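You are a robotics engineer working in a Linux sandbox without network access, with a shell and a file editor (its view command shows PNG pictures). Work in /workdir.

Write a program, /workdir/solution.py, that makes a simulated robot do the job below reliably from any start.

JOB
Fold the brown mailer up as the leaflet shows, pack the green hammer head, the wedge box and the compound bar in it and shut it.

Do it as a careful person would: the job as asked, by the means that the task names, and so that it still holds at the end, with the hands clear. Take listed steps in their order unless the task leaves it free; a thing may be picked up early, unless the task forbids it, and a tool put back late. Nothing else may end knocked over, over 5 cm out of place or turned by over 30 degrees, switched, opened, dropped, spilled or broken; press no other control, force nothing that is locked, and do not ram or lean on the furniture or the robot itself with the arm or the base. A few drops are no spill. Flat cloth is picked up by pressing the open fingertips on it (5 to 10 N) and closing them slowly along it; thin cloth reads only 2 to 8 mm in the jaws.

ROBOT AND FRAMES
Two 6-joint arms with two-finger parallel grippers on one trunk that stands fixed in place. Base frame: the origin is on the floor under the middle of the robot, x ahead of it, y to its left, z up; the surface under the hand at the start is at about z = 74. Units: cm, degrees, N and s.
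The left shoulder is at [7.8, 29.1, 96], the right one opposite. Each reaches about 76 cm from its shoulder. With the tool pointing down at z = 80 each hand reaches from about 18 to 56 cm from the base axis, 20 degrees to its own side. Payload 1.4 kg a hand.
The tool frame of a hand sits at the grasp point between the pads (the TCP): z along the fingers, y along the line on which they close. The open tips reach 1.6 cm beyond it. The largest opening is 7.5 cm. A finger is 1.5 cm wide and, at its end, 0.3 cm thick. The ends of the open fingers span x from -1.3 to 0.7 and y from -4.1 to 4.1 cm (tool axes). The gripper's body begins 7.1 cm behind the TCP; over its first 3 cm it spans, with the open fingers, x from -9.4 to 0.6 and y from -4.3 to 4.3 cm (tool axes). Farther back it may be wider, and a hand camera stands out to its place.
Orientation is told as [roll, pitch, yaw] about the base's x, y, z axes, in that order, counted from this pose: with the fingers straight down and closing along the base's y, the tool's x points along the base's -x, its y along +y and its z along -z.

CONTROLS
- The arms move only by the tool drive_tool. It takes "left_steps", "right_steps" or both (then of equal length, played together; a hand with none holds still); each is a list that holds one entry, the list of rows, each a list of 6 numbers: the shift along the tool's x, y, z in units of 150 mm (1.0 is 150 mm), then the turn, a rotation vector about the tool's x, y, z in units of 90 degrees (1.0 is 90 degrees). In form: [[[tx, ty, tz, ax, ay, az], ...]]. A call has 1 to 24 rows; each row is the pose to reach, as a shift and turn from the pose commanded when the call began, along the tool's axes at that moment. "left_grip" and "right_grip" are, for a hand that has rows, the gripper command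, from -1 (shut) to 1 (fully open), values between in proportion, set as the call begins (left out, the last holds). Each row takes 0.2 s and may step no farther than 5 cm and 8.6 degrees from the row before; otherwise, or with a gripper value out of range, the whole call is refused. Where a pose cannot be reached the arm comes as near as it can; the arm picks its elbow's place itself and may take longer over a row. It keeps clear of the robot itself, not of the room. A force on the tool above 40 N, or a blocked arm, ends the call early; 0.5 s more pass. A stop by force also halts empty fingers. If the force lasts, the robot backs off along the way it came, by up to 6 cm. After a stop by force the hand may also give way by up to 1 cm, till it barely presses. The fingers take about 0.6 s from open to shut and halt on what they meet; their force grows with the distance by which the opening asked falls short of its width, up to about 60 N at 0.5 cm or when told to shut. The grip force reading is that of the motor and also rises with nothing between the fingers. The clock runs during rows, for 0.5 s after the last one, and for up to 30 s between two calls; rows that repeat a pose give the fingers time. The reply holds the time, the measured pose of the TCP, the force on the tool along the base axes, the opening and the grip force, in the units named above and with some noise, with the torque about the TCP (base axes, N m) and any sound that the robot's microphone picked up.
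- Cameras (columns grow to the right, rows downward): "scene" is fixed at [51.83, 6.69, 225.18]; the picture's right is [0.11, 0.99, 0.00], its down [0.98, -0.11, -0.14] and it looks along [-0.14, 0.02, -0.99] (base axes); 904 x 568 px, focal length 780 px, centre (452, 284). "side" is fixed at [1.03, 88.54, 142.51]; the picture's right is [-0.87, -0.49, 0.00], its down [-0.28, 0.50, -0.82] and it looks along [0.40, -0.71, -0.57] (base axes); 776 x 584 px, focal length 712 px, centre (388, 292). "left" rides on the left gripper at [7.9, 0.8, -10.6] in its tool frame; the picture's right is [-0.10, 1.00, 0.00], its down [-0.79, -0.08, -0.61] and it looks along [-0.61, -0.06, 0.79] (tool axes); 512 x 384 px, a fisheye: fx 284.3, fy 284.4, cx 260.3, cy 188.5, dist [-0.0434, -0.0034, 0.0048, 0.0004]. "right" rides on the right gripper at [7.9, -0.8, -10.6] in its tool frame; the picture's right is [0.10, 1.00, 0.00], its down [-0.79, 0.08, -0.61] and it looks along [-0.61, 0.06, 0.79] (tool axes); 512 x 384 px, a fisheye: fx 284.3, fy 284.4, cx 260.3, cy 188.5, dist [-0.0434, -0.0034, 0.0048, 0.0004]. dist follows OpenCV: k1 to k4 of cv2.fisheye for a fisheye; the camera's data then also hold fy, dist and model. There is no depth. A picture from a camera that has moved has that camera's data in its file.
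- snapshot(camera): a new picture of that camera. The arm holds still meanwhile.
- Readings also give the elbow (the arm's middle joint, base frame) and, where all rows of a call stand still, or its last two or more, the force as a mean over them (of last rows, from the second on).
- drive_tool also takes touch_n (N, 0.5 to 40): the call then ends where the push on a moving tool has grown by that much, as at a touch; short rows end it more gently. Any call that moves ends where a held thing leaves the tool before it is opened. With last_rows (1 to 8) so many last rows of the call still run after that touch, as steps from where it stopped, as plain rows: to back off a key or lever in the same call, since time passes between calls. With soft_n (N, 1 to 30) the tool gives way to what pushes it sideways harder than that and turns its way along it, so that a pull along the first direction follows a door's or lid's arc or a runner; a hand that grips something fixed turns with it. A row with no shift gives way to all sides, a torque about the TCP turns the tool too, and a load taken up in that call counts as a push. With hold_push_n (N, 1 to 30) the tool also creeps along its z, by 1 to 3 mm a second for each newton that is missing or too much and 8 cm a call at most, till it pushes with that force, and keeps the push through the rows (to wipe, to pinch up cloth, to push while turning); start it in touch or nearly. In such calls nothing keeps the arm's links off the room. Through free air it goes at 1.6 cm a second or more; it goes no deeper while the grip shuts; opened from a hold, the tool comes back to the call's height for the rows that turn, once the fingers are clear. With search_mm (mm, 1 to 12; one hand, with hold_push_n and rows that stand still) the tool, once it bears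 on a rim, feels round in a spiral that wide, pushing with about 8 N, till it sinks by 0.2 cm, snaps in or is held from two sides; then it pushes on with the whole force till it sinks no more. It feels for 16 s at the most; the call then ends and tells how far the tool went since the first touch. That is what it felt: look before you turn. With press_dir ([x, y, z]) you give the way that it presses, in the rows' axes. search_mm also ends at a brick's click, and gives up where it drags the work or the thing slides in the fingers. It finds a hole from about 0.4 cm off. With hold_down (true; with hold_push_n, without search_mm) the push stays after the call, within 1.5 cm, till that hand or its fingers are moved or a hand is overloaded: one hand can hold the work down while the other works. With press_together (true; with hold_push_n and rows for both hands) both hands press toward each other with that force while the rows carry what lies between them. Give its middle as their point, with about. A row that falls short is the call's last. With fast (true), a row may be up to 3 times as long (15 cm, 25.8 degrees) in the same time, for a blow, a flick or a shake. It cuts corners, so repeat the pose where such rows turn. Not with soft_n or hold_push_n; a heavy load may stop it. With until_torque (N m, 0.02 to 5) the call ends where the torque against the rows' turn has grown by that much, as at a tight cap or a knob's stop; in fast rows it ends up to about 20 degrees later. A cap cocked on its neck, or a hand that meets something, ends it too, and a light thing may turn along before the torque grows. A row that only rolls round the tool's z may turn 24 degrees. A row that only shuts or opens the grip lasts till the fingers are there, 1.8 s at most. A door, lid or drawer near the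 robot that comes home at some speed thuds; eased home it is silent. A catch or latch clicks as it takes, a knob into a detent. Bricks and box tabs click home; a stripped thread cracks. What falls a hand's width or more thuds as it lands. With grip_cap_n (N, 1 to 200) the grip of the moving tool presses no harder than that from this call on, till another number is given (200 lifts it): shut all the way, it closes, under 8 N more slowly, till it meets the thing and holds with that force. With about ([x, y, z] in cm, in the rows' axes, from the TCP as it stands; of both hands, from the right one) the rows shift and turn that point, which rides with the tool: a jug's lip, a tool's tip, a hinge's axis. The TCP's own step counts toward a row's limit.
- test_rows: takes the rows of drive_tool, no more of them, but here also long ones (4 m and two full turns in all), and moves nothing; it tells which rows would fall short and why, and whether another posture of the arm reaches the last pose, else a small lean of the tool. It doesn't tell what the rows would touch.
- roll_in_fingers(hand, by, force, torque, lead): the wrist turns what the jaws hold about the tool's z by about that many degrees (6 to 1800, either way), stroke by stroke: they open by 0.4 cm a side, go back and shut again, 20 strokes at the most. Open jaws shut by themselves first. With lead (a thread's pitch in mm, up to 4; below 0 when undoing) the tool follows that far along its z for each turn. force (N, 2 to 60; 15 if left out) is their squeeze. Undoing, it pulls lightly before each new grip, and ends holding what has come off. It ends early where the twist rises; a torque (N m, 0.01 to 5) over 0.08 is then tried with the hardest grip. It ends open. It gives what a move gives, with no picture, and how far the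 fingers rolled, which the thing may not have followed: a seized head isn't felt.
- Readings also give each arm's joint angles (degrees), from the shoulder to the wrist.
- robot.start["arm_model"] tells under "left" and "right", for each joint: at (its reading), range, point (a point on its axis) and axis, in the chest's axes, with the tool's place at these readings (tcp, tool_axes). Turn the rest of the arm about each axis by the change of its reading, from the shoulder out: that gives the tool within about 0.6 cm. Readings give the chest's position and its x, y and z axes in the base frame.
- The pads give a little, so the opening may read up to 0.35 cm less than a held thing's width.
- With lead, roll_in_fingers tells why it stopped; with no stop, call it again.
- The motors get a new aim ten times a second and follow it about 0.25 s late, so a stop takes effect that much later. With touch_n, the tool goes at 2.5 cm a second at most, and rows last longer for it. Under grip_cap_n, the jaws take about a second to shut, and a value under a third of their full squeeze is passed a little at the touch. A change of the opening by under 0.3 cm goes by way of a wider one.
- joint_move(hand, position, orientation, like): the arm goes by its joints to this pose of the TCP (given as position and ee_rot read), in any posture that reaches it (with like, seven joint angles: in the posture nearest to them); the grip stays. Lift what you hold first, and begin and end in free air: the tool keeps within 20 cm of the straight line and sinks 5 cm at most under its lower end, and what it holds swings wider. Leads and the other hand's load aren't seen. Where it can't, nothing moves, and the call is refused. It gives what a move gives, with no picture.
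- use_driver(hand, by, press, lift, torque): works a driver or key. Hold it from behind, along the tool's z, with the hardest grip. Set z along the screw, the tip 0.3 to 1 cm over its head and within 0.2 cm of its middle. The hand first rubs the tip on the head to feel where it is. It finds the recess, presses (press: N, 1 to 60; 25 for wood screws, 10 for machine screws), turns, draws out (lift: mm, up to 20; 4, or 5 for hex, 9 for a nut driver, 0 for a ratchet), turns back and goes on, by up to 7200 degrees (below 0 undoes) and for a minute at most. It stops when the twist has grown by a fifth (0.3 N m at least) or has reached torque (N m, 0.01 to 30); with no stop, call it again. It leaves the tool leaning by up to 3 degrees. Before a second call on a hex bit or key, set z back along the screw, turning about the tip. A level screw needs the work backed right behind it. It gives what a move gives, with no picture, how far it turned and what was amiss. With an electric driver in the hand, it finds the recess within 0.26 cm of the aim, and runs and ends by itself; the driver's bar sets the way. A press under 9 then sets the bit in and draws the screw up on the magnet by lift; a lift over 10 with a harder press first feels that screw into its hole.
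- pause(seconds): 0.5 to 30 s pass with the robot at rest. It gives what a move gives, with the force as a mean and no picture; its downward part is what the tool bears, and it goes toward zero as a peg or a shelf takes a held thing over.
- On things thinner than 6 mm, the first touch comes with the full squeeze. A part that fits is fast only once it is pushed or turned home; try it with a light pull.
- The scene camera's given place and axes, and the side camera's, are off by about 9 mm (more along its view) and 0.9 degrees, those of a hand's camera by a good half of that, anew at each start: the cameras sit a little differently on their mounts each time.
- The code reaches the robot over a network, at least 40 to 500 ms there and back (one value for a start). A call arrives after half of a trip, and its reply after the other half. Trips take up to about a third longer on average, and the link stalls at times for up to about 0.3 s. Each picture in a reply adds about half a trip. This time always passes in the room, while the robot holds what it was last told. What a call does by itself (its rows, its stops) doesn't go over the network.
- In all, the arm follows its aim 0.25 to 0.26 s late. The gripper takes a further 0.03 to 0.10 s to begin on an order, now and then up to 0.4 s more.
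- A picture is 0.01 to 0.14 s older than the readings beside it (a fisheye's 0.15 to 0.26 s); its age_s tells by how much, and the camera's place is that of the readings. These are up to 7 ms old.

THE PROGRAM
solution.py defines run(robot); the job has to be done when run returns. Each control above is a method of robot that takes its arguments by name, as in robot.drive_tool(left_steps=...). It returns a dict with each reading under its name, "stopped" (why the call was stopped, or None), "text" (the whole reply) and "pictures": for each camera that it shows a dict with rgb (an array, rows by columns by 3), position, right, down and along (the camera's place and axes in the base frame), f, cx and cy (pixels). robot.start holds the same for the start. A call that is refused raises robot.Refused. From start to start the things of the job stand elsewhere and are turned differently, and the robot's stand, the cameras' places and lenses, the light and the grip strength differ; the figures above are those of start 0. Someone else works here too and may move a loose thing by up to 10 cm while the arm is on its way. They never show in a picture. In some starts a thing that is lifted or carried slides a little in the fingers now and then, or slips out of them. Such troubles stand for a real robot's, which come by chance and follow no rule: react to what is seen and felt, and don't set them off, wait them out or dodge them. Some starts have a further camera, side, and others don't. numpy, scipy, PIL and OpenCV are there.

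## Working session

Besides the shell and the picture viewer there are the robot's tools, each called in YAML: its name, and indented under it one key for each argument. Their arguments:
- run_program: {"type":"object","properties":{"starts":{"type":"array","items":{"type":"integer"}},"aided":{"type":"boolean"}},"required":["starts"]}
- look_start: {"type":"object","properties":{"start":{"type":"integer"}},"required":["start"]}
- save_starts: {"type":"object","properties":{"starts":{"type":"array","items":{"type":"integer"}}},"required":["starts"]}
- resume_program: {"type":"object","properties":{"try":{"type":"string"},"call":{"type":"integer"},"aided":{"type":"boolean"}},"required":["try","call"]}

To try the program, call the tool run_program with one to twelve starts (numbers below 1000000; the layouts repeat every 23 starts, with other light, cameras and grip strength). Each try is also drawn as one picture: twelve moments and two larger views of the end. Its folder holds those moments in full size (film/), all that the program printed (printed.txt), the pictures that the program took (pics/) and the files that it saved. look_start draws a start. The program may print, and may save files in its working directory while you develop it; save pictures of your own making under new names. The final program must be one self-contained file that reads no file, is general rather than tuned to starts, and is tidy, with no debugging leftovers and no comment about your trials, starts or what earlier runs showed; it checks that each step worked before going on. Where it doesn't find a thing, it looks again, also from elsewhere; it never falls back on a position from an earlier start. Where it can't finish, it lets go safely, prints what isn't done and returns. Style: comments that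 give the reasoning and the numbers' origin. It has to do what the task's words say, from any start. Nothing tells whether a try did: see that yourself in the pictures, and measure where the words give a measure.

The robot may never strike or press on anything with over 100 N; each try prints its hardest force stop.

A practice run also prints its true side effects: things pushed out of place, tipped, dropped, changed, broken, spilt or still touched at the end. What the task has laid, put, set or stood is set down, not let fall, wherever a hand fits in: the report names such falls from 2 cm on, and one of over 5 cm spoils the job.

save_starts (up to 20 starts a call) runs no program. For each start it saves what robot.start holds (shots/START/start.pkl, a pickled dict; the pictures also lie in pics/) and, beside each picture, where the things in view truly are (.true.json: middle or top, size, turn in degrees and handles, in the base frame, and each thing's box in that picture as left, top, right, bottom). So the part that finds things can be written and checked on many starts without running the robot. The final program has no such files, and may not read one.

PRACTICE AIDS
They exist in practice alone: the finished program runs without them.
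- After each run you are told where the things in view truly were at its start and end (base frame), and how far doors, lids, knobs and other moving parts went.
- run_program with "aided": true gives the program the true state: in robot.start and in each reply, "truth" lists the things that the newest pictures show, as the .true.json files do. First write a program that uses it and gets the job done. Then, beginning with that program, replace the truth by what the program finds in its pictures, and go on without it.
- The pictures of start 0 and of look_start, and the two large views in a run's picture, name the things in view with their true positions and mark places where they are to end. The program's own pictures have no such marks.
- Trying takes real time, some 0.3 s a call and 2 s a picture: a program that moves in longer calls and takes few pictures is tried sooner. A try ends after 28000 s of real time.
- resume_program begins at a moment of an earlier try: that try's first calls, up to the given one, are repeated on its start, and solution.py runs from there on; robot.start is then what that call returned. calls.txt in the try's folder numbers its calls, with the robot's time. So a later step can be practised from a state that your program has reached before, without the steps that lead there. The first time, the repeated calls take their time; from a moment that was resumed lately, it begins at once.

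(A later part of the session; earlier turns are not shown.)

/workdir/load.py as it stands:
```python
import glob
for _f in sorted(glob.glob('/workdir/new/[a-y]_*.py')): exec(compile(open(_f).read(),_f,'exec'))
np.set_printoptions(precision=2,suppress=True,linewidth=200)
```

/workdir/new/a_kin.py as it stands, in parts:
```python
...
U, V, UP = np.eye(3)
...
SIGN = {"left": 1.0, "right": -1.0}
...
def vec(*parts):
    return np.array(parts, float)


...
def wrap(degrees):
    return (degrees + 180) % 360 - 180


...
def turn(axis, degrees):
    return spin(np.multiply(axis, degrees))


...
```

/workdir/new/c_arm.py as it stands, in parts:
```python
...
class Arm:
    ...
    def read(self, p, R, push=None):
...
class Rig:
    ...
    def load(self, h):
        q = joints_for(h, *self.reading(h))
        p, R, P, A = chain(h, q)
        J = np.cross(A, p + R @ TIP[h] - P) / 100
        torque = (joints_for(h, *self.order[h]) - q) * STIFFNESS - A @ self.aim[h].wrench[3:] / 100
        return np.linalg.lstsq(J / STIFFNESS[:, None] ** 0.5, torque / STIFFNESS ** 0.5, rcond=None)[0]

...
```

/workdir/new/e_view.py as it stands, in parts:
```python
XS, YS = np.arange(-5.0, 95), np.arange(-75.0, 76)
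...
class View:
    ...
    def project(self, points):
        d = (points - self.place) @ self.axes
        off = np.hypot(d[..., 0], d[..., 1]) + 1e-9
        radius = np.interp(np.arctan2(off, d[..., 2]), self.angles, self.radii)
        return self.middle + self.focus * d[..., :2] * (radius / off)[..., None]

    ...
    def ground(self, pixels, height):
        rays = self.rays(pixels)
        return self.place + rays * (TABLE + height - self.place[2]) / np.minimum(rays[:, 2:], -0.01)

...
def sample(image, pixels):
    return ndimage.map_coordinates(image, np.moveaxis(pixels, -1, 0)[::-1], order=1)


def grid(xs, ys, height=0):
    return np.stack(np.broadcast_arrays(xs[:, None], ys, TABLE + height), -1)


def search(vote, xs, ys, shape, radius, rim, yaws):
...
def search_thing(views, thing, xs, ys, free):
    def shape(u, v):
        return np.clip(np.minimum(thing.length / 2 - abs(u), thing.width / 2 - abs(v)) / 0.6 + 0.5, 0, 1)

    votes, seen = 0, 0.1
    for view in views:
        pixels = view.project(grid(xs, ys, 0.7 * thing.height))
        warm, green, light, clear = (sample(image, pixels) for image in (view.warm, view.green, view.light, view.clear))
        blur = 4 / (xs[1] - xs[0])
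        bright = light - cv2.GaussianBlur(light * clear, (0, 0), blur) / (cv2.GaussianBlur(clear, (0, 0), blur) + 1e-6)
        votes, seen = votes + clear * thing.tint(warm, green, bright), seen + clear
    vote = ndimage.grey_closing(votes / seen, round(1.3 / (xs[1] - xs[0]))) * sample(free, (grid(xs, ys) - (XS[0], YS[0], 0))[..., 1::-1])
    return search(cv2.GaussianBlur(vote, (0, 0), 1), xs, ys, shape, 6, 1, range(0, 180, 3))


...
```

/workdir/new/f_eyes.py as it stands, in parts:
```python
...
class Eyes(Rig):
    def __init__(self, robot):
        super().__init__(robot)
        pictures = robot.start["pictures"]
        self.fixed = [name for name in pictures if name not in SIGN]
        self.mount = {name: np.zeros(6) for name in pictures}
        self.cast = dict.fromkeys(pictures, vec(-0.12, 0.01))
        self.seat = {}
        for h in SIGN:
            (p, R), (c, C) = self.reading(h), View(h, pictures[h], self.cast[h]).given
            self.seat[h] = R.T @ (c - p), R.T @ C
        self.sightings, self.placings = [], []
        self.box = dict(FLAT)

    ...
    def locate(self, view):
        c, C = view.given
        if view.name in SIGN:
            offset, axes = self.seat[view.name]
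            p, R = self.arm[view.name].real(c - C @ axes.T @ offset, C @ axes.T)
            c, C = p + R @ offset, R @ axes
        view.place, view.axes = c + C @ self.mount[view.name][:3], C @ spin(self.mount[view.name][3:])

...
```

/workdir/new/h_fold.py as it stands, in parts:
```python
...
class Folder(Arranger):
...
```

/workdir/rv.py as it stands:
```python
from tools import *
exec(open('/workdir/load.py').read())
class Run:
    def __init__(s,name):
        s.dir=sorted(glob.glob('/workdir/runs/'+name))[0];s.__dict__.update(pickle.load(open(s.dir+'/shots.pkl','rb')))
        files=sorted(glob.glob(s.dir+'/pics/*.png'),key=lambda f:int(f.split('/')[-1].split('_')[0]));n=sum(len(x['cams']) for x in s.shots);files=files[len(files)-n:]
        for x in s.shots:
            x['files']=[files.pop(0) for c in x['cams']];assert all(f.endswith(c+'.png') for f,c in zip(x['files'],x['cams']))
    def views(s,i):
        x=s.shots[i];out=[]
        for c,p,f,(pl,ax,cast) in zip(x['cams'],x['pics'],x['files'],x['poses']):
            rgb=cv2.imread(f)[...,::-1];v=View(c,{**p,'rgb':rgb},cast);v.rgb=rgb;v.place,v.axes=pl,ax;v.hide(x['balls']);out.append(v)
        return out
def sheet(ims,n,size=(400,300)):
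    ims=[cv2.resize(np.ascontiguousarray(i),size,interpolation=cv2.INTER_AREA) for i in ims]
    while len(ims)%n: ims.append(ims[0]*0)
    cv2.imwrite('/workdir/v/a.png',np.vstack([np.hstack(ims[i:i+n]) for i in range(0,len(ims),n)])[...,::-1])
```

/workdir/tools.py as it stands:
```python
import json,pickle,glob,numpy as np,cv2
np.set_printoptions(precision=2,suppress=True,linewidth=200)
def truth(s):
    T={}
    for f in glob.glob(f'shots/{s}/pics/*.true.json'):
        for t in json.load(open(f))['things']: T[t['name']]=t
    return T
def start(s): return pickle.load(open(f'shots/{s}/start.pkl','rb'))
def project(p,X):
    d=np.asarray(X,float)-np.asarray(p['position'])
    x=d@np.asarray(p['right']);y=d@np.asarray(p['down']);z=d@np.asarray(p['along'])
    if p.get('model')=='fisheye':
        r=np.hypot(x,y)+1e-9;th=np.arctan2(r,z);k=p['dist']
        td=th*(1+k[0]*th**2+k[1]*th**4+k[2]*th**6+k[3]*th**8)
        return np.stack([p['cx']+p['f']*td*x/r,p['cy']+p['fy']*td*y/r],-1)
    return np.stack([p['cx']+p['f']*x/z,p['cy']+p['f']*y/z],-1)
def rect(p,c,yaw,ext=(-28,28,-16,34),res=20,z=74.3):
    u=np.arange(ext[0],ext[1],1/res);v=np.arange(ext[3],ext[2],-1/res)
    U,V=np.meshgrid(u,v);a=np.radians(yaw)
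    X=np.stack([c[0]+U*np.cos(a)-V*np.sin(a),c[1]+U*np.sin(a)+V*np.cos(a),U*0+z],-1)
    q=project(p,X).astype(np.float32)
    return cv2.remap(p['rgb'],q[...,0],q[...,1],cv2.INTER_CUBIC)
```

View /workdir/start0/pics/000_side.png

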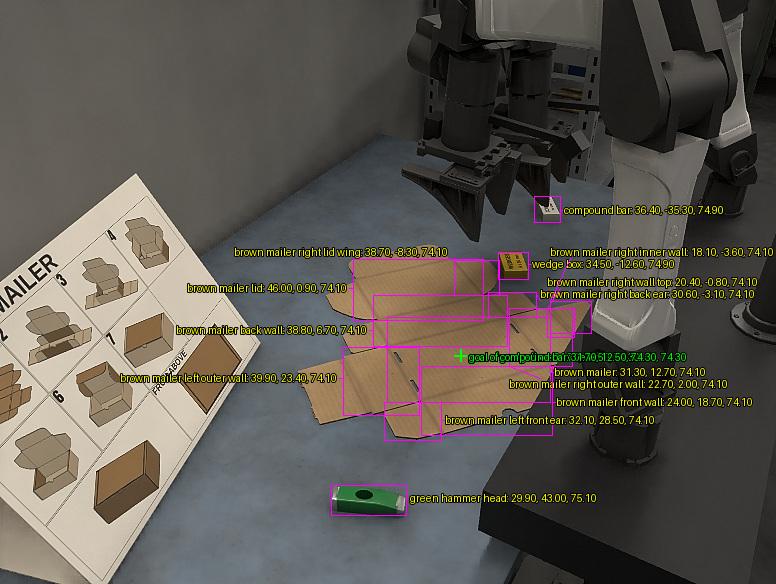

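```bash
cd /workdir && for s in 3 9 10 11 12 19 21 ; do echo "=== $s"; cat runs/050_start$s/notes.txt | grep -v "ear0\|  ear \|eared" | cut -c1-150; done
```

```text
=== 3
  calibrated 24 1 11 11 1 | t52 
  seek green hammer head None 0.54 24.4 43.2 87.0 | t52 
  seek wedge box None 0.58 27.6 -24.0 0.0 | t52 
  seek compound bar None 0.61 45.6 -16.8 24.0 | t52 
  close wedge box 0.63 27.35 -24.0 27.0 | t59 
  close wedge box 0.76 27.35 -24.25 27.0 | t62 
  got 3.95 | t68 
  close compound bar 0.75 46.6 -16.3 21.0 | t84 
  got 3.11 | t90 
  route [array([ 38.,  -3., -98.])] 3.29 | t100 
  stroke [ 38.  -3. -98.] | t115 35.9 0.2 -100
  stroke [ 38.  -3. -98.] | t129 37.2 -1.8 -99
  calibrated 38 2 17 17 2 | t159 
  nip [0.1 0.3 0.2] 6.29 | t174 
   >> stopped in row 2 (right hand): the force on the tool passed its limit at 40 N (the readings are from after the stop); the commanded pose is now 
FAIL Trouble('stopped in row 2 (right hand): the force on the tool passed its limit at 40 N (the readings are from after the stop); the commanded pose
=== 9
  calibrated 26 1 10 12 1 | t53 
  seek green hammer head None 0.39 48.8 46.0 72.0 | t53 
  seek green hammer head left 0.54 48.8 45.6 90.0 | t59 
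  seek wedge box None 0.54 43.6 -36.0 0.0 | t59 
  seek compound bar None 0.61 34.4 -33.6 27.0 | t59 
  close wedge box 0.6 42.6 -35.5 48.0 | t63 
  close wedge box 0.64 42.85 -36.25 57.0 | t66 
  got 0.03 | t73 
TROUBLE the fingers closed to 0.03 cm on the wedge box
  seek wedge box None 0.6 47.2 -38.0 63.0 | t78 
  close wedge box 0.65 46.95 -38.0 60.0 | t83 
   >> stopped in row 1 (right hand): the force on the tool passed its limit at 40 N (the readings are from after the stop); the commanded pose is now 
TROUBLE stopped in row 1 (right hand): the force on the tool passed its limit at 40 N (the readings are from after the stop); the commanded pose is no
  seek wedge box None 0.59 45.6 -36.4 63.0 | t94 
  close wedge box 0.65 45.85 -37.15 63.0 | t98 
  got 0.0 | t106 
TROUBLE the fingers closed to 0.0 cm on the wedge box
  seek wedge box None 0.59 50.0 -38.8 63.0 | t111 
  close wedge box 0.65 50.0 -39.05 66.0 | t115 
  got 0.01 | t123 
TROUBLE the fingers closed to 0.01 cm on the wedge box
  seek wedge box None 0.58 51.2 -39.2 63.0 | t128 
  close compound bar 0.81 34.9 -33.1 21.0 | t133 
  got 3.13 | t139 
  route [array([38. , -4. ,  3.8]), array([ 38.,  -3., -98.])] 1.79 | t148 
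  stroke [38.  -4.   3.8] | t164 40.3 -2.5 6
  stroke [38.  -4.   3.8] | t178 39.1 -3.4 5
  stroke [ 38.4  -3.3 -46.4] | t194 37.7 -4.3 -33
  stroke [ 37.7  -3.7 -65.7] | t209 37.7 -4.3 -60
  stroke [ 38.  -3. -98.] | t225 36.4 -3.4 -86
  stroke [ 38.  -3. -98.] | t239 37 -3 -93
  calibrated 40 1 16 18 2 | t270 
  nip [0.  0.2 0.6] 5.33 | t284 
  nip [-0.  -0.   0.6] 5.69 | t296 
  SEE front_wall | t299 36.7 -2.9 -93 fr=2
   >> right hand out of reach, approached as far as the arm can: row 2 (row 2: the arm would meet the robot's body; short by 0.6 cm and 0.0 degrees)
FAIL Trouble('a pose was out of reach') [('job', 1418), ('fold', 1421), ('front_wall', 1060), ('go', 951), ('move', 322), ('call', 284)]
=== 10
  calibrated 24 1 11 11 1 | t38 
  seek green hammer head None 0.48 52.8 31.2 90.0 | t38 
  seek wedge box None 0.55 43.6 -36.0 0.0 | t38 
  seek compound bar None 0.59 70.4 -35.2 168.0 | t38 
  close green hammer head 0.81 52.55 30.95 93.0 | t44 
  got 2.2 | t50 
  close wedge box 0.63 42.6 -37.5 153.0 | t62 
  close wedge box 0.64 44.1 -35.5 150.0 | t64 
  close wedge box 0.65 43.85 -35.5 150.0 | t66 
  got 0.01 | t73 
TROUBLE the fingers closed to 0.01 cm on the wedge box
  seek wedge box None 0.63 45.2 -35.6 63.0 | t77 
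  close wedge box 0.69 45.2 -35.35 57.0 | t81 
  got 3.97 | t87 
  close compound bar 0.74 71.4 -35.2 165.0 | t99 
  got 3.14 | t105 
  route [array([ 42.,  -3., -98.])] 3.39 | t114 
  stroke [ 42.  -3. -98.] | t126 43.3 -3.3 -93
  calibrated 36 2 16 16 2 | t147 
  nip [-0.   0.3  0.5] 5.51 | t159 
  nip [-0.1  0.3  0.4] 6.34 | t170 
  SEE front_wall | t173 43.3 -3.3 -93 fr=9
  down [-0.2  0.2 -0.2] 6.01 | t183 
   >> stopped in row 4 (left hand): the force on the tool passed its limit at 40 N (the readings are from after the stop); the commanded pose is now t
FAIL Trouble('stopped in row 4 (left hand): the force on the tool passed its limit at 40 N (the readings are from after the stop); the commanded pose 
=== 11
  calibrated 23 1 11 11 0 | t50 
  seek green hammer head None 0.44 53.6 46.8 90.0 | t50 
  seek wedge box None 0.54 32.8 -21.6 150.0 | t50 
  seek compound bar None 0.66 62.4 -18.0 108.0 | t50 
  close wedge box 0.59 32.55 -21.1 147.0 | t56 
  got 3.95 | t63 
  close compound bar 0.75 62.15 -18.5 108.0 | t74 
  got 3.24 | t81 
  route [array([ 43.,  -3., -98.])] 3.13 | t91 
  stroke [ 43.  -3. -98.] | t107 42 -3.9 -88
  stroke [ 43.  -3. -98.] | t121 42.2 -3.8 -94
  calibrated 35 2 17 16 0 | t149 
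  nip [0.1 0.5 0.3] 6.38 | t163 
  nip [-0.1  0.4  0.4] 6.27 | t175 
  SEE front_wall | t178 42 -3.8 -94 fr=14
  down [-0.   1.5 -0.1] 6.02 | t190 
  hooked [ 0.  -1.1 -0.6] 6.02 | t193 
  up [ 0.  -1.  -0.5] 5.98 | t196 
  SEE front_wall | t205 42.2 -4 -92 fr=38
  over [ 0.6 -0.3 -0.5] 0.22 | t217 
  SEE fold | t221 39.1 -4.8 -109 fr=82
  under [-0.5 -0.4 -0.1] 0.03 | t228 
  SEE back_wall | t232 40 -5.2 -108 fr=67
  up [0.2 0.6 0.1] 0.03 | t245 
  SEE back_wall | t248 40 -5.2 -108
  slid [ 0.1 -0.  -0.1] 0.03 | t268 
  over [-1.2  1.9  2. ] 0.03 | t274 
  SEE crease_back | t284 40 -5.2 -108
  SEE fold | t300 40.7 -1.7 -90
  SEE ears | t310 40.8 -1.6 -90 fr=86
  SEE sides | t356 41 -1.5 -90 fr=67 Lfe=82
  SEE ears | t366 41.1 -1.4 -90 fr=86
  SEE sides | t409 40.6 -0.2 -91 fr=84 Rfe=81
  under [-0.2  0.1  0.2] 0.01 | t416 
  up [ 0.4  0.3 -0. ] 6.8 | t423 
  half [-0.4  0.3  0.4] 6.86 | t427 
  eased [-0.1 -0.  -0.1] 0.22 | t428 
  let go [-0.4  0.4  0.4] 6.82 | t431 
  propped [-0.1  0.4  0.3] 0.02 | t436 
  front [-0.  0. -0.] 0.2 | t448 
  level [-0.7  0.7  1.1] 6.82 | t449 
  down [-0.1  0.8  0.5] 4.29 | t455 
   >> heard: click, click
  shut [-0.1  0.5  0.1] 0.83 | t457 
FAIL TypeError("'dict' object is not callable") [('job', 1418), ('fold', 1431), ('sides', 1222), ('sides2', 1235), ('lock_side', 1185)]
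=== 12
  calibrated 24 1 11 11 1 | t41 
  seek green hammer head None 0.44 40.8 40.8 0.0 | t41 
  seek wedge box None 0.56 52.4 -25.6 63.0 | t41 
  seek compound bar None 0.54 38.8 -31.6 0.0 | t41 
  close green hammer head 0.72 40.8 40.8 15.0 | t46 
  close green hammer head 0.78 40.8 40.55 18.0 | t48 
  got 2.22 | t54 
  close wedge box 0.66 50.4 -25.6 87.0 | t64 
  close wedge box 0.65 50.65 -25.85 90.0 | t66 
  got 0.0 | t72 
TROUBLE the fingers closed to 0.0 cm on the wedge box
  seek wedge box None 0.62 53.6 -25.2 0.0 | t76 
  close wedge box 0.7 52.6 -25.2 3.0 | t80 
  got 3.91 | t86 
  close compound bar 0.83 39.05 -31.35 21.0 | t96 
  close compound bar 0.8 39.3 -31.35 21.0 | t98 
  got 3.14 | t103 
  route [array([ 38.,  -3., -98.])] 1.48 | t112 
  stroke [36.9  7.7 19.9] | t127 37 7.6 36
  stroke [37.1  4.  -8.4] | t141 35.3 4.9 16
  stroke [ 36.5   0.9 -41.1] | t157 33.7 3.5 -8
  stroke [ 35.7   0.2 -52.9] | t171 34.5 0 -43
FAIL Trouble('the left hand does not reach [64.1 -1.1 75.3]') [('job', 1416), ('lay_out', 930), ('stroke', 905), ('move', 304), ('between', 294), ('re
=== 19
  calibrated 24 1 10 12 1 | t47 
  seek green hammer head None 0.38 51.2 56.4 0.0 | t47 
  seek green hammer head left 0.57 51.2 56.8 3.0 | t52 
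  seek wedge box None 0.58 46.8 -28.8 90.0 | t52 
  seek compound bar None 0.66 11.2 -64.4 90.0 | t52 
  close wedge box 0.68 46.55 -29.3 105.0 | t56 
  close wedge box 0.69 46.05 -27.05 108.0 | t60 
  close wedge box 0.69 46.05 -26.8 108.0 | t62 
  got 3.93 | t69 
TROUBLE no hand can take the compound bar as it lies
  seek compound bar None 0.71 36.0 -15.2 6.0 | t82 
  close compound bar 0.83 36.25 -15.2 6.0 | t87 
  got 3.12 | t93 
   >> stopped in row 11 (right hand): the held thing left the tool; the commanded pose is now the measured one
TROUBLE stopped in row 11 (right hand): the held thing left the tool; the commanded pose is now the measured one
  seek compound bar None 0.7 38.4 -20.0 0.0 | t100 
  close compound bar 0.84 38.65 -19.75 0.0 | t105 
  got 3.14 | t112 
  route [array([ 38.,  -3., -98.])] 3.14 | t122 
  stroke [ 38.  -3. -98.] | t138 38.9 0.9 -97
  stroke [ 38.  -3. -98.] | t150 38.1 -1.9 -97
  calibrated 38 2 16 18 2 | t178 
  nip [-0.2  0.4  0.5] 5.72 | t192 
  nip [-0.2  0.1  0.7] 5.32 | t203 
  SEE front_wall | t207 38 -1.9 -97
   >> stopped in row 9 (right hand): the force on the tool passed its limit at 40 N (the readings are from after the stop); the commanded pose is now 
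FAIL Trouble('stopped in row 9 (right hand): the force on the tool passed its limit at 40 N (the readings are from after the stop); the commanded pose
=== 21
  calibrated 26 1 12 12 1 | t47 
  seek green hammer head None 0.41 54.0 37.6 0.0 | t47 
  seek wedge box None 0.56 38.4 -47.2 0.0 | t47 
  seek compound bar None 0.65 47.2 -30.4 63.0 | t47 
  close green hammer head 0.79 53.75 37.35 0.0 | t53 
  got 2.2 | t59 
  close compound bar 0.75 47.45 -29.4 63.0 | t71 
  got 3.15 | t77 
  route [array([ 38.,  -3., -98.])] 2.04 | t86 
  stroke [ 42.8  -7.4 -38.5] | t102 44.4 -10.1 -20
  stroke [ 41.4  -6.4 -59. ] | t117 40 -8.2 -50
  stroke [ 38.  -3. -98.] | t132 35.4 -4.7 -84
  stroke [ 38.  -3. -98.] | t145 35.9 -3.6 -92
  stroke [ 38.  -3. -98.] | t158 36.6 -3.4 -95
  calibrated 40 2 18 18 1 | t184 
  nip [-0.1  0.2  0.6] 5.34 | t198 
  nip [-0.2  0.   0.4] 5.82 | t207 
  SEE front_wall | t210 36.2 -3.3 -95 fr=6
   >> right hand out of reach, approached as far as the arm can: row 5 (row 5: the arm would meet the robot's body; short by 0.6 cm and 8.0 degrees)
FAIL Trouble('a pose was out of reach') [('job', 1418), ('fold', 1421), ('front_wall', 1056), ('go', 951), ('move', 322), ('call', 284)]
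```

```bash
cd /workdir && cat > lg.py <<'E'
import sys,pickle,glob,numpy as np
np.set_printoptions(precision=1,suppress=True,linewidth=200)
d=glob.glob('runs/'+sys.argv[1])[0];L=pickle.load(open(d+'/log.pkl','rb'));h=sys.argv[2];t0,t1=float(sys.argv[3]),float(sys.argv[4])
for i,(n,k,r) in enumerate(L):
    if 'clock' in r and t0<=r['clock']<=t1 and h+'_position' in r:
        print(i,n[:5],len(k.get(h+'_steps',[[]])[0]),'t%.1f'%r['clock'],np.array(r[h+'_position']),np.array(r[h+'_ee_rot']),'F',np.array(r[h+'_ft_force']),'w',r[h+'_gripper_width'],r[h+'_grip_force'])
E
python3 lg.py 050_start0 right 135 157; echo; python3 lg.py 050_start1 right 194 215;  grep -i "front wall" runs/050_start0/*.txt | head -5; ls runs/050_start0 runs/050_start0/film
```

```text
143 joint 0 t137.6 [26.2 -2.2 82.7] [-4.3 -5.8 77.3] F [ 1.5  1.2 -0.1] w 0.0 45.9
144 drive 3 t138.7 [26.2 -2.2 77.4] [-4.2 -5.5 78.2] F [0.1 0.3 2. ] w 7.49 0.1
145 drive 6 t140.6 [25.6 -2.6 75.9] [-3.2 -5.  78.3] F [-1.2  2.7 17.1] w 7.5 1.0
146 drive 4 t142.0 [25.5 -2.6 75.9] [-3.3 -4.8 78.2] F [-0.1  1.2 16.5] w 6.78 9.7
147 drive 6 t143.7 [26.2 -2.9 76.4] [ 7.7 -4.  78.4] F [-2.2  1.4 15.9] w 6.75 7.7
148 drive 7 t145.7 [27.7 -3.7 76.5] [27.5 -3.1 79.3] F [-0.9 -0.7 14.7] w 5.4 0.0
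149 drive 7 t147.8 [26.1 -2.9 77.9] [ 0.4 -4.1 78.2] F [ 2.9  3.  -1.4] w 7.49 0.0
150 drive 2 t148.7 [26.1 -2.6 77.3] [-4.2 -5.2 78.1] F [ 0.5  1.5 -0.2] w 7.49 0.0
151 drive 6 t150.5 [25.6 -2.4 75.9] [-3.1 -4.8 78.2] F [ 1.   1.2 17.1] w 7.49 0.0
152 drive 4 t151.8 [25.7 -2.4 75.9] [-3.2 -4.6 78. ] F [ 0.8  1.8 16.5] w 6.93 9.3
153 drive 6 t153.6 [26.3 -2.8 76.4] [ 7.4 -3.6 78.3] F [-2.1  1.8 15.1] w 6.9 6.8
154 drive 7 t155.6 [27.8 -3.5 76.5] [27.6 -3.2 79.2] F [ 0.6  2.  13.2] w 5.33 0.1

177 joint 0 t194.9 [27.  -6.  82.3] [-1.8 -1.3 84.7] F [-1.8 -2.9  0.4] w 0.0 40.9
178 drive 3 t196.2 [26.9 -5.9 77.3] [-2.1 -1.1 84.8] F [-0.7 -0.5  1.5] w 7.49 0.0
179 drive 5 t197.9 [26.5 -6.3 75.8] [-1.3 -0.9 84.8] F [ 1.6  1.5 16.4] w 7.5 0.2
180 drive 4 t199.4 [26.5 -6.2 75.8] [-1.4 -0.6 84.9] F [ 1.6  0.9 16.7] w 6.75 11.0
181 drive 6 t201.3 [27.  -6.3 76.5] [10.4 -0.2 85. ] F [-2.1  0.6 16.6] w 6.7 8.9
182 drive 7 t203.5 [28.3 -6.5 77.2] [31.2 -1.  85.4] F [-1.7 -0.8 16.2] w 5.44 0.0
183 drive 7 t205.6 [26.9 -6.3 77.8] [ 2.4 -0.7 84.9] F [ 2.4  3.1 -1. ] w 7.46 0.1
184 drive 2 t206.8 [26.9 -6.1 77.1] [-2.  -1.1 85. ] F [ 2.   1.8 -0.9] w 7.46 0.0
185 drive 5 t208.4 [26.5 -6.3 75.8] [-1.2 -0.6 85. ] F [-0.6  0.7 17.5] w 7.45 0.1
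186 drive 4 t209.9 [26.5 -6.3 75.8] [-1.3 -0.4 85.1] F [-1.1 -0.6 16.8] w 6.94 11.4
187 drive 6 t211.8 [27.  -6.5 76.5] [10.2  0.  85.2] F [-1.8 -0.4 16.3] w 6.88 8.9
188 drive 7 t213.9 [28.  -6.5 77.4] [30.9  0.2 85.7] F [-2.6  0.4 14.7] w 6.33 14.6
runs/050_start0:
calls.txt
film
film.png
log.pkl
notes.txt
pics
printed.txt
shots.pkl
solution.py

runs/050_start0/film:
00_0s.png
01_14s.png
02_30s.png
03_36s.png
04_54s.png
05_75s.png
06_90s.png
07_103s.png
08_114s.png
09_128s.png
10_150s.png
11_161s.png
```

```bash
cd /workdir && grep -n -i "friction" twin.py | cut -c1-260; python3 lg.py 050_start3 right 163 180; echo; python3 lg.py 050_start10 left 176 190;  python3 lg.py 050_start10 right 176 190; python3 lg.py 050_start19 right 207 230; python3 - <<'E'
import pickle
for s in (3,10,19):
    L=pickle.load(open(f'/workdir/runs/050_start{s}/log.pkl','rb'))
    print([l for l in L[-1][2]['text'].split('\n') if 'stop' in l])
E
```

```text
52:        j='<joint name="%s" pos="%s" axis="%d %d 0" stiffness="%f" damping="%f" frictionloss="%f" armature="2e-5" range="-100 %d"/>'%(n,f3([*o,0]),*ax,par['k']*L,L*3e-4,par['k']*L*.015,175) if ax else '<freejoint name="floor"/>'
56:        return '<body name="%s" %s>%s<geom name="%s" %s mass="%f" friction="%f" rgba=".8 .6 .35 1"/>%s</body>'%(n,head,j,n,g,area*5e-5,par['mu'],''.join(panel(k) for k in PAN if k[1]==n))
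61:            s+='<body gravcomp="1"><joint name="%s%d" pos="%s" axis="%s" armature="%f" damping="%f" frictionloss="%f" solimpfriction=".999 .999 .001"/><inertial pos="%s" mass="%f" diaginertia=".001 .001 .001"/>'%(h,k,f3(P[k]),f3(Ax[k]*100),.05 if k<3 else .
64:        N=h[0].upper();G=lambda n,g,m=.05:'<geom name="%s %s" %s mass="%f" %s friction="%f" rgba=".35 .35 %f 1"/>'%(N,n,g,m,ct,par['muf'],.35 if h=='left' else .5)
73:    for n,(p,y,sz,m) in items.items(): W+='<body name="%s" pos="%s" euler="0 0 %f"><freejoint/><geom name="%s" type="box" size="%s" mass="%f" friction=".5" rgba=".3 .8 .3 1"/></body>'%(n,f3(p),y,n,f3(np.array(sz)/2),m)
74:    return mujoco.MjModel.from_xml_string('<mujoco><option timestep=".001" integrator="implicitfast" cone="elliptic" impratio="10" noslip_iterations="2"/><default><geom solref=".004 1" solimp=".97 .995 .001"/></default><asset>%s</asset><worldbody><geom name
130 joint 0 t164.4 [27.7 -4.3 82.3] [-2.1  1.1 82.9] F [-0.2  0.9 -0.9] w 0.0 45.6
131 drive 3 t165.8 [27.7 -4.3 77.1] [-2.2  1.4 83. ] F [-0.4 -0.5  0.6] w 7.49 0.0
132 drive 6 t167.9 [27.3 -4.6 75.8] [-1.3  1.5 83. ] F [-3.  -1.1 17.7] w 7.48 0.0
133 drive 4 t169.6 [27.4 -4.6 75.8] [-1.7  1.7 83.1] F [-0.3  0.4 17.5] w 6.87 10.9
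134 drive 6 t171.7 [27.8 -4.7 76.5] [10.2  1.4 83.2] F [-2.   0.6 16.7] w 6.83 8.9
135 drive 7 t173.8 [28.7 -4.8 77.5] [32.   0.6 83.3] F [-3.3 -1.  16.2] w 6.29 15.7
136 drive 7 t176.1 [27.6 -4.7 77.6] [ 2.5  1.9 83.2] F [ 1.3  1.4 -1.4] w 7.48 0.0
137 drive 2 t177.3 [27.6 -4.5 76.9] [-1.8  1.1 83.3] F [ 0.1  1.5 -0.7] w 7.48 0.1
138 drive 5 t179.1 [27.4 -4.7 75.8] [-1.6  1.4 83.2] F [ 0.2 -0.4 18.1] w 7.48 0.0

158 drive 0 t176.1 [33.7 30.5 97.6] [-32.1 -12.3   1.8] F [ 0.3  0.6 -0.4] w 0.0 43.9
159 joint 0 t177.4 [44.6  1.4 81.4] [ -3.1 -35.5 -91.1] F [-0.7  0.6  0.9] w 0.0 43.8
160 drive 3 t178.7 [45.1  1.8 76.8] [ -2.7 -35.7 -90.6] F [-0.2  0.1  1.3] w 0.0 43.9
161 drive 6 t180.6 [44.9  2.4 75.4] [ -3.2 -34.6 -90. ] F [ 0.  -0.4 21.3] w 0.0 44.1
162 drive 0 t183.0 [44.9  2.3 75.4] [ -3.2 -34.6 -90.1] F [ 0.5  0.5 20.8] w 0.0 43.7
163 drive 9 t184.3 [45.2  1.6 75.8] [ -2.  -36.6 -91.2] F [-2.4  1.5  2.8] w 0.0 0.0
158 drive 5 t176.1 [31.8 -7.5 81.5] [-25.  -24.5  98.7] F [ 1.4  1.2 -0.6] w 5.99 0.0
159 joint 0 t177.4 [31.7 -7.5 81.4] [-24.9 -24.7  99.1] F [ 1.3  2.4 -0.3] w 5.99 0.1
160 drive 0 t178.7 [31.7 -7.4 81.4] [-24.9 -24.6  99.1] F [ 0.9  0.9 -0.2] w 5.99 0.1
161 drive 0 t180.6 [31.7 -7.4 81.4] [-24.9 -24.6  99.1] F [ 1.2  1.1 -0.4] w 5.99 0.0
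162 drive 9 t183.0 [33.2 -7.7 76.8] [-24.9 -25.1  99.2] F [-5.7 -1.8 11.4] w 6.01 0.8
163 drive 9 t184.3 [33.  -7.6 77. ] [-23.4 -25.1  98.7] F [ 1.6  1.1 -0.1] w 6.01 0.0
175 drive 5 t210.3 [26.2 -5.2 81.3] [-23.7 -24.8  96. ] F [ 1.1  3.  -1.2] w 5.98 0.0
176 joint 0 t211.8 [26.2 -5.2 81.2] [-23.6 -24.7  96. ] F [0.7 0.1 0.5] w 5.98 0.0
177 drive 0 t213.2 [26.2 -5.2 81.2] [-23.6 -24.7  96. ] F [0.3 0.  0.7] w 5.98 0.1
178 drive 0 t215.2 [26.2 -5.2 81.2] [-23.6 -24.7  96. ] F [ 1.1  0.4 -0.2] w 5.98 0.0
179 drive 9 t217.8 [26.4 -5.2 76.6] [-22.6 -25.2  96.2] F [-0.3  0.7  0.1] w 5.98 0.0
['stops so far: 1, the hardest at 40 N', 'stopped in row 2 (right hand): the force on the tool passed its limit at 40 N (the readings are from after the stop); the commanded pose is now the measured one']
['stops so far: 1, the hardest at 40 N', 'stopped in row 4 (left hand): the force on the tool passed its limit at 40 N (the readings are from after the stop); the commanded pose is now the measured one']
['stops so far: 1, the hardest at 40 N', 'stopped in row 9 (right hand): the force on the tool passed its limit at 40 N (the readings are from after the stop); the commanded pose is now the measured one']
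```

```bash
cd /workdir && grep -n "par=\|par =\|mu=" twin.py | cut -c1-250; cat > q1.py <<'E'
from rv import *
ims=[]
for s in (1,9,10,12,4,0):
    r=Run('050_start%d'%s);k=0
    for i,x in enumerate(r.shots):
        if x['tag'].endswith('pick'):
            v=r.views(i)[0]
            for n,it in x['items'].items():
                px=v.project(vec(*it[:3]))
                if n=='wedge box' and norm(px-(256,190))<130 and k<2:
                    k+=1;c=px.astype(int);im=np.pad(v.rgb,((100,100),(100,100),(0,0)))[c[1]:c[1]+200,c[0]:c[0]+200].copy();cv2.putText(im,'%d/%d %d'%(s,i,it[3]),(2,12),0,.45,(255,255,0));ims.append(im)
sheet(ims,6,(200,200))
E
python3 q1.py
```

```text
76:PAR=dict(k=.06,M=.02,y0=40,y1=.0,mu=.5,mut=.7,muf=.75,fr=1,kp=1)
81:        s.par={**PAR,**par};s.m=m=build(c,yaw,items,s.par);s.d=mujoco.MjData(m);s.items=items
```

View /workdir/v/a.png

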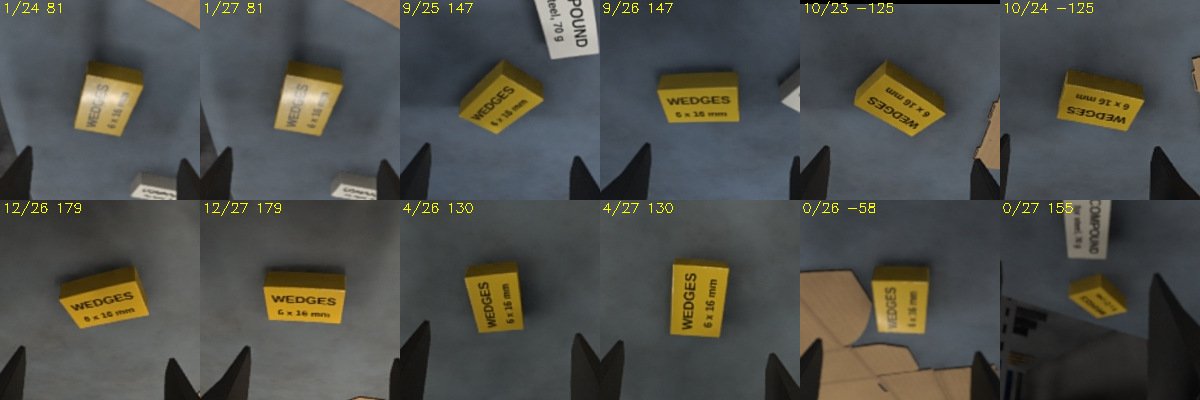

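```bash
cd /workdir && python3 - <<'E'
import re
p='new/e_view.py';s=open(p).read()
a=s.index('    votes, seen = 0, 0.1');b=s.index('    vote = ndimage.grey_closing')
s=s[:a]+'''    def layer(view, height):
        pixels = view.project(grid(xs, ys, height))
        warm, green, light, clear = (sample(image, pixels) for image in (view.warm, view.green, view.light, view.clear))
        bright = light - cv2.GaussianBlur(light * clear, (0, 0), 4 / step) / (cv2.GaussianBlur(clear, (0, 0), 4 / step) + 1e-6)
        return ndimage.grey_closing(np.float32(thing.tint(warm, green, bright)), round(1.3 / step)), clear

    votes, seen, step = 0, 0.1, xs[1] - xs[0]
    for view in views:
        vote, clear = np.minimum(layer(view, thing.foot), layer(view, thing.height))
        votes, seen = votes + clear * vote, seen + clear
    vote = votes / seen * sample(free, (grid(xs, ys) - (XS[0], YS[0], 0))[..., 1::-1])
'''+s[s.index('    return search(cv2.GaussianBlur(vote'):]
open(p,'w').write(s)
p='new/g_layout.py';s=open(p).read()
a=s.index('Thing = ');b=s.index('Grasp = ')
s=s[:a]+'''def green_paint(warm, green, bright):
    return (green > 0.28) & (warm < 0.7)


def yellow_print(warm, green, bright):
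    return np.maximum(warm > 1.1, 0.55 * (warm > 0.15) * (cv2.blur(np.float32(warm > 1.1), (15, 15)) > 0.15))


def white_wrapper(warm, green, bright):
    return (abs(warm - 0.28) < 0.2) & (bright > 0.05)


Thing = namedtuple("Thing", "length width height foot slot tint")
THINGS = {"green hammer head": Thing(7.2, 2.2, 2, 0.6, -4.9, green_paint),
          "wedge box": Thing(6, 4, 1.8, 0, -0.3, yellow_print),
          "compound bar": Thing(7.5, 3.2, 1.8, 1.2, 4.7, white_wrapper)}
'''+s[b:]
open(p,'w').write(s)
E
cat > q2.py <<'E'
from rv import *
np.set_printoptions(precision=2,suppress=True,linewidth=200)
res={(n,k):[] for n in THINGS for k in('pick','seek','all')}
for d in sorted(glob.glob('runs/049_*')+glob.glob('runs/05*_*')):
    try: r=Run(d[5:])
    except Exception as e: print(d,e);continue
    if r.free is None: continue
    T=r.shots[0]['true'];P=r.placings[0];G=lambda p:vec(P[0],P[1],0)+turn(UP,wrap(P[2]-T['yaw']))@vec(p[0]-T['x'],p[1]-T['y'],0)
    def ev(n,k,out,it,tag):
        sc,x,y,yaw=out;e=vec(x,y,0)-G(it);res[n,k].append((sc,norm(e),abs(wrap(2*(yaw-it[3]))/2),d[5:]+'/%s'%tag))
    cal=[i for i,x in enumerate(r.shots) if 'calibrate' in x['tag'] and x['clock']<60][:-1]
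    vs=sum((r.views(i) for i in cal),[])
    for n in THINGS: ev(n,'all',search_thing(vs,THINGS[n],np.arange(10,80,.4),np.arange(-68,68,.4),r.free),r.shots[cal[-1]]['items'][n],'')
    for i,x in enumerate(r.shots):
        if x['tag'].endswith('pick'):
            v=r.views(i)[0];g=v.ground(np.array([[256,190.]]),0)[0]
            n=min(THINGS,key=lambda n:norm(G(x['items'][n])[:2]-g[:2]));it=x['items'][n];sp=np.arange(-15,15,.25)
            ev(n,'pick',search_thing([v],THINGS[n],it[0]+sp,it[1]+sp,r.free),it,i)
        elif x['tag'].endswith('seek') and len(x['cams'])>1:
            for n in THINGS: ev(n,'seek',search_thing(r.views(i),THINGS[n],np.arange(10,80,.4),np.arange(-68,68,.4),r.free),x['items'][n],i)
for k,v in res.items():
    a=np.array([x[:3] for x in v]);print(k,len(v),'score',np.percentile(a[:,0],[0,50]),'pos',np.percentile(a[:,1],[50,90]),'yaw',np.percentile(a[:,2],[50,90]),['%.2f %.1f %d %s'%x for x in v if x[1]>(.8 if k[1]=='pick' else 1.6) or x[2]>(7 if k[1]=='pick' else 15)])
E
time python3 q2.py
```

```text
Traceback (most recent call last):
  File "/workdir/q2.py", line 7, in <module>
    if r.free is None: continue
       ^^^^^^
AttributeError: 'Run' object has no attribute 'free'

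real	0m0.397s
user	0m0.494s
sys	0m0.065s
```

```bash
cd /workdir && sed -i "s/if r.free is None: continue/if getattr(r,'free',None) is None: continue/" q2.py && time python3 q2.py
```

```text
('green hammer head', 'pick') 8 score [0.6  0.64] pos [0.57 0.6 ] yaw [89. 90.] ['0.84 0.5 89 050_start0/25', '0.77 0.3 90 050_start1/23', '0.79 0.6 89 050_start10/22', '0.64 0.2 88 050_start12/24', '0.60 0.6 89 050_start12/25', '0.60 0.6 87 050_start21/24', '0.63 0.6 90 050_start4/24', '0.62 0.6 87 050_start4/25']
('green hammer head', 'seek') 11 score [0.48 0.51] pos [0.67 0.89] yaw [88. 89.] ['0.66 1.3 88 050_start1/26', '0.65 0.9 85 050_start1/28', '0.68 0.5 89 050_start10/26', '0.57 0.2 88 050_start12/28', '0.48 0.6 82 050_start19/27', '0.48 0.8 82 050_start19/29', '0.51 0.5 85 050_start4/29', '0.50 0.7 89 050_start9/27', '0.52 0.7 89 050_start9/29', '0.50 0.7 89 050_start9/31', '0.51 0.7 89 050_start9/33']
('green hammer head', 'all') 10 score [0.08 0.15] pos [ 1.62 30.15] yaw [73.  87.1] ['0.11 24.1 67 050_start0/', '0.28 0.4 75 050_start1/', '0.20 3.3 74 050_start10/', '0.14 2.0 68 050_start11/', '0.17 1.2 59 050_start12/', '0.09 84.5 8 050_start19/', '0.11 2.3 87 050_start21/', '0.08 0.6 82 050_start3/', '0.28 1.3 72 050_start4/', '0.16 1.0 88 050_start9/']
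('wedge box', 'pick') 21 score [0.34 0.83] pos [0.29 0.55] yaw [1. 4.] ['0.39 1.9 82 050_start3/23']
('wedge box', 'seek') 11 score [0.47 0.68] pos [0.42 0.64] yaw [3. 3.] []
('wedge box', 'all') 10 score [0.15 0.23] pos [0.92 2.76] yaw [ 8.5 26.2] ['0.23 2.8 5 050_start0/', '0.31 0.6 55 050_start11/', '0.20 2.8 1 050_start12/', '0.32 1.8 10 050_start19/', '0.23 0.8 23 050_start3/', '0.15 1.7 3 050_start9/']
('compound bar', 'pick') 16 score [0.   0.83] pos [0.41 2.22] yaw [ 1.  11.5] ['0.45 2.0 11 050_start1/24', '0.43 2.0 8 050_start1/27', '0.00 21.3 12 050_start10/25', '0.06 2.5 53 050_start19/24']
('compound bar', 'seek') 11 score [0.72 0.79] pos [0.47 0.63] yaw [1. 2.] []
('compound bar', 'all') 10 score [0.25 0.37] pos [ 47.69 102.23] yaw [18.5 75.7] ['0.38 44.8 33 050_start0/', '0.29 115.2 13 050_start1/', '0.47 78.1 75 050_start10/', '0.41 44.4 70 050_start12/', '0.43 50.6 82 050_start19/', '0.34 97.7 7 050_start21/', '0.35 1.7 3 050_start3/', '0.40 100.8 22 050_start9/']
real	0m38.476s
user	0m37.815s
sys	0m0.385s
```

```bash
cd /workdir && python3 - <<'E'
p='new/f_eyes.py';s=open(p).read().replace('self.seat','self.bracket');open(p,'w').write(s)
p='rv.py';s=open(p).read()
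s=s.replace("def sheet(","""    def eyes(s):
        import types
        st=start(int(s.dir.split('start')[-1])%23);e=Folder(types.SimpleNamespace(start=st));e.mount=s.mount;e.cast=s.cast;e.trusted=s.trusted
        for h in SIGN: e.arm[h].fix=s.fix[h]
        return e
def sheet(""")
s=s.replace("def views(s,i):","def views(s,i,e=None):").replace("v=View(c,{**p,'rgb':rgb},cast);v.rgb=rgb;v.place,v.axes=pl,ax;","v=View(c,{**p,'rgb':rgb},e.cast[c] if e else cast);v.rgb=rgb;v.place,v.axes=pl,ax;e and e.locate(v);")
open(p,'w').write(s)
p='q2.py';s=open(p).read()
s=s.replace("vs=sum((r.views(i) for i in cal),[])","e=r.eyes();vs=sum((r.views(i,e) for i in cal),[])").replace("2*(yaw-it[3])","2*(yaw-it[3]+90*('ham' in n))")
open(p,'w').write(s)
E
time python3 q2.py
```

```text
('green hammer head', 'pick') 8 score [0.6  0.64] pos [0.57 0.6 ] yaw [1. 3.] []
('green hammer head', 'seek') 11 score [0.48 0.51] pos [0.67 0.89] yaw [2. 8.] []
('green hammer head', 'all') 10 score [0.3  0.46] pos [0.46 0.86] yaw [7.  9.1] []
('wedge box', 'pick') 21 score [0.34 0.83] pos [0.29 0.55] yaw [1. 4.] ['0.39 1.9 82 050_start3/23']
('wedge box', 'seek') 11 score [0.47 0.68] pos [0.42 0.64] yaw [3. 3.] []
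('wedge box', 'all') 10 score [0.34 0.57] pos [0.23 0.36] yaw [2.  4.1] []
('compound bar', 'pick') 16 score [0.   0.83] pos [0.41 2.22] yaw [ 1.  11.5] ['0.45 2.0 11 050_start1/24', '0.43 2.0 8 050_start1/27', '0.00 21.3 12 050_start10/25', '0.06 2.5 53 050_start19/24']
('compound bar', 'seek') 11 score [0.72 0.79] pos [0.47 0.63] yaw [1. 2.] []
('compound bar', 'all') 10 score [0.47 0.67] pos [0.34 0.52] yaw [2.  3.1] []
real	0m37.667s
user	0m37.545s
sys	0m0.247s
```

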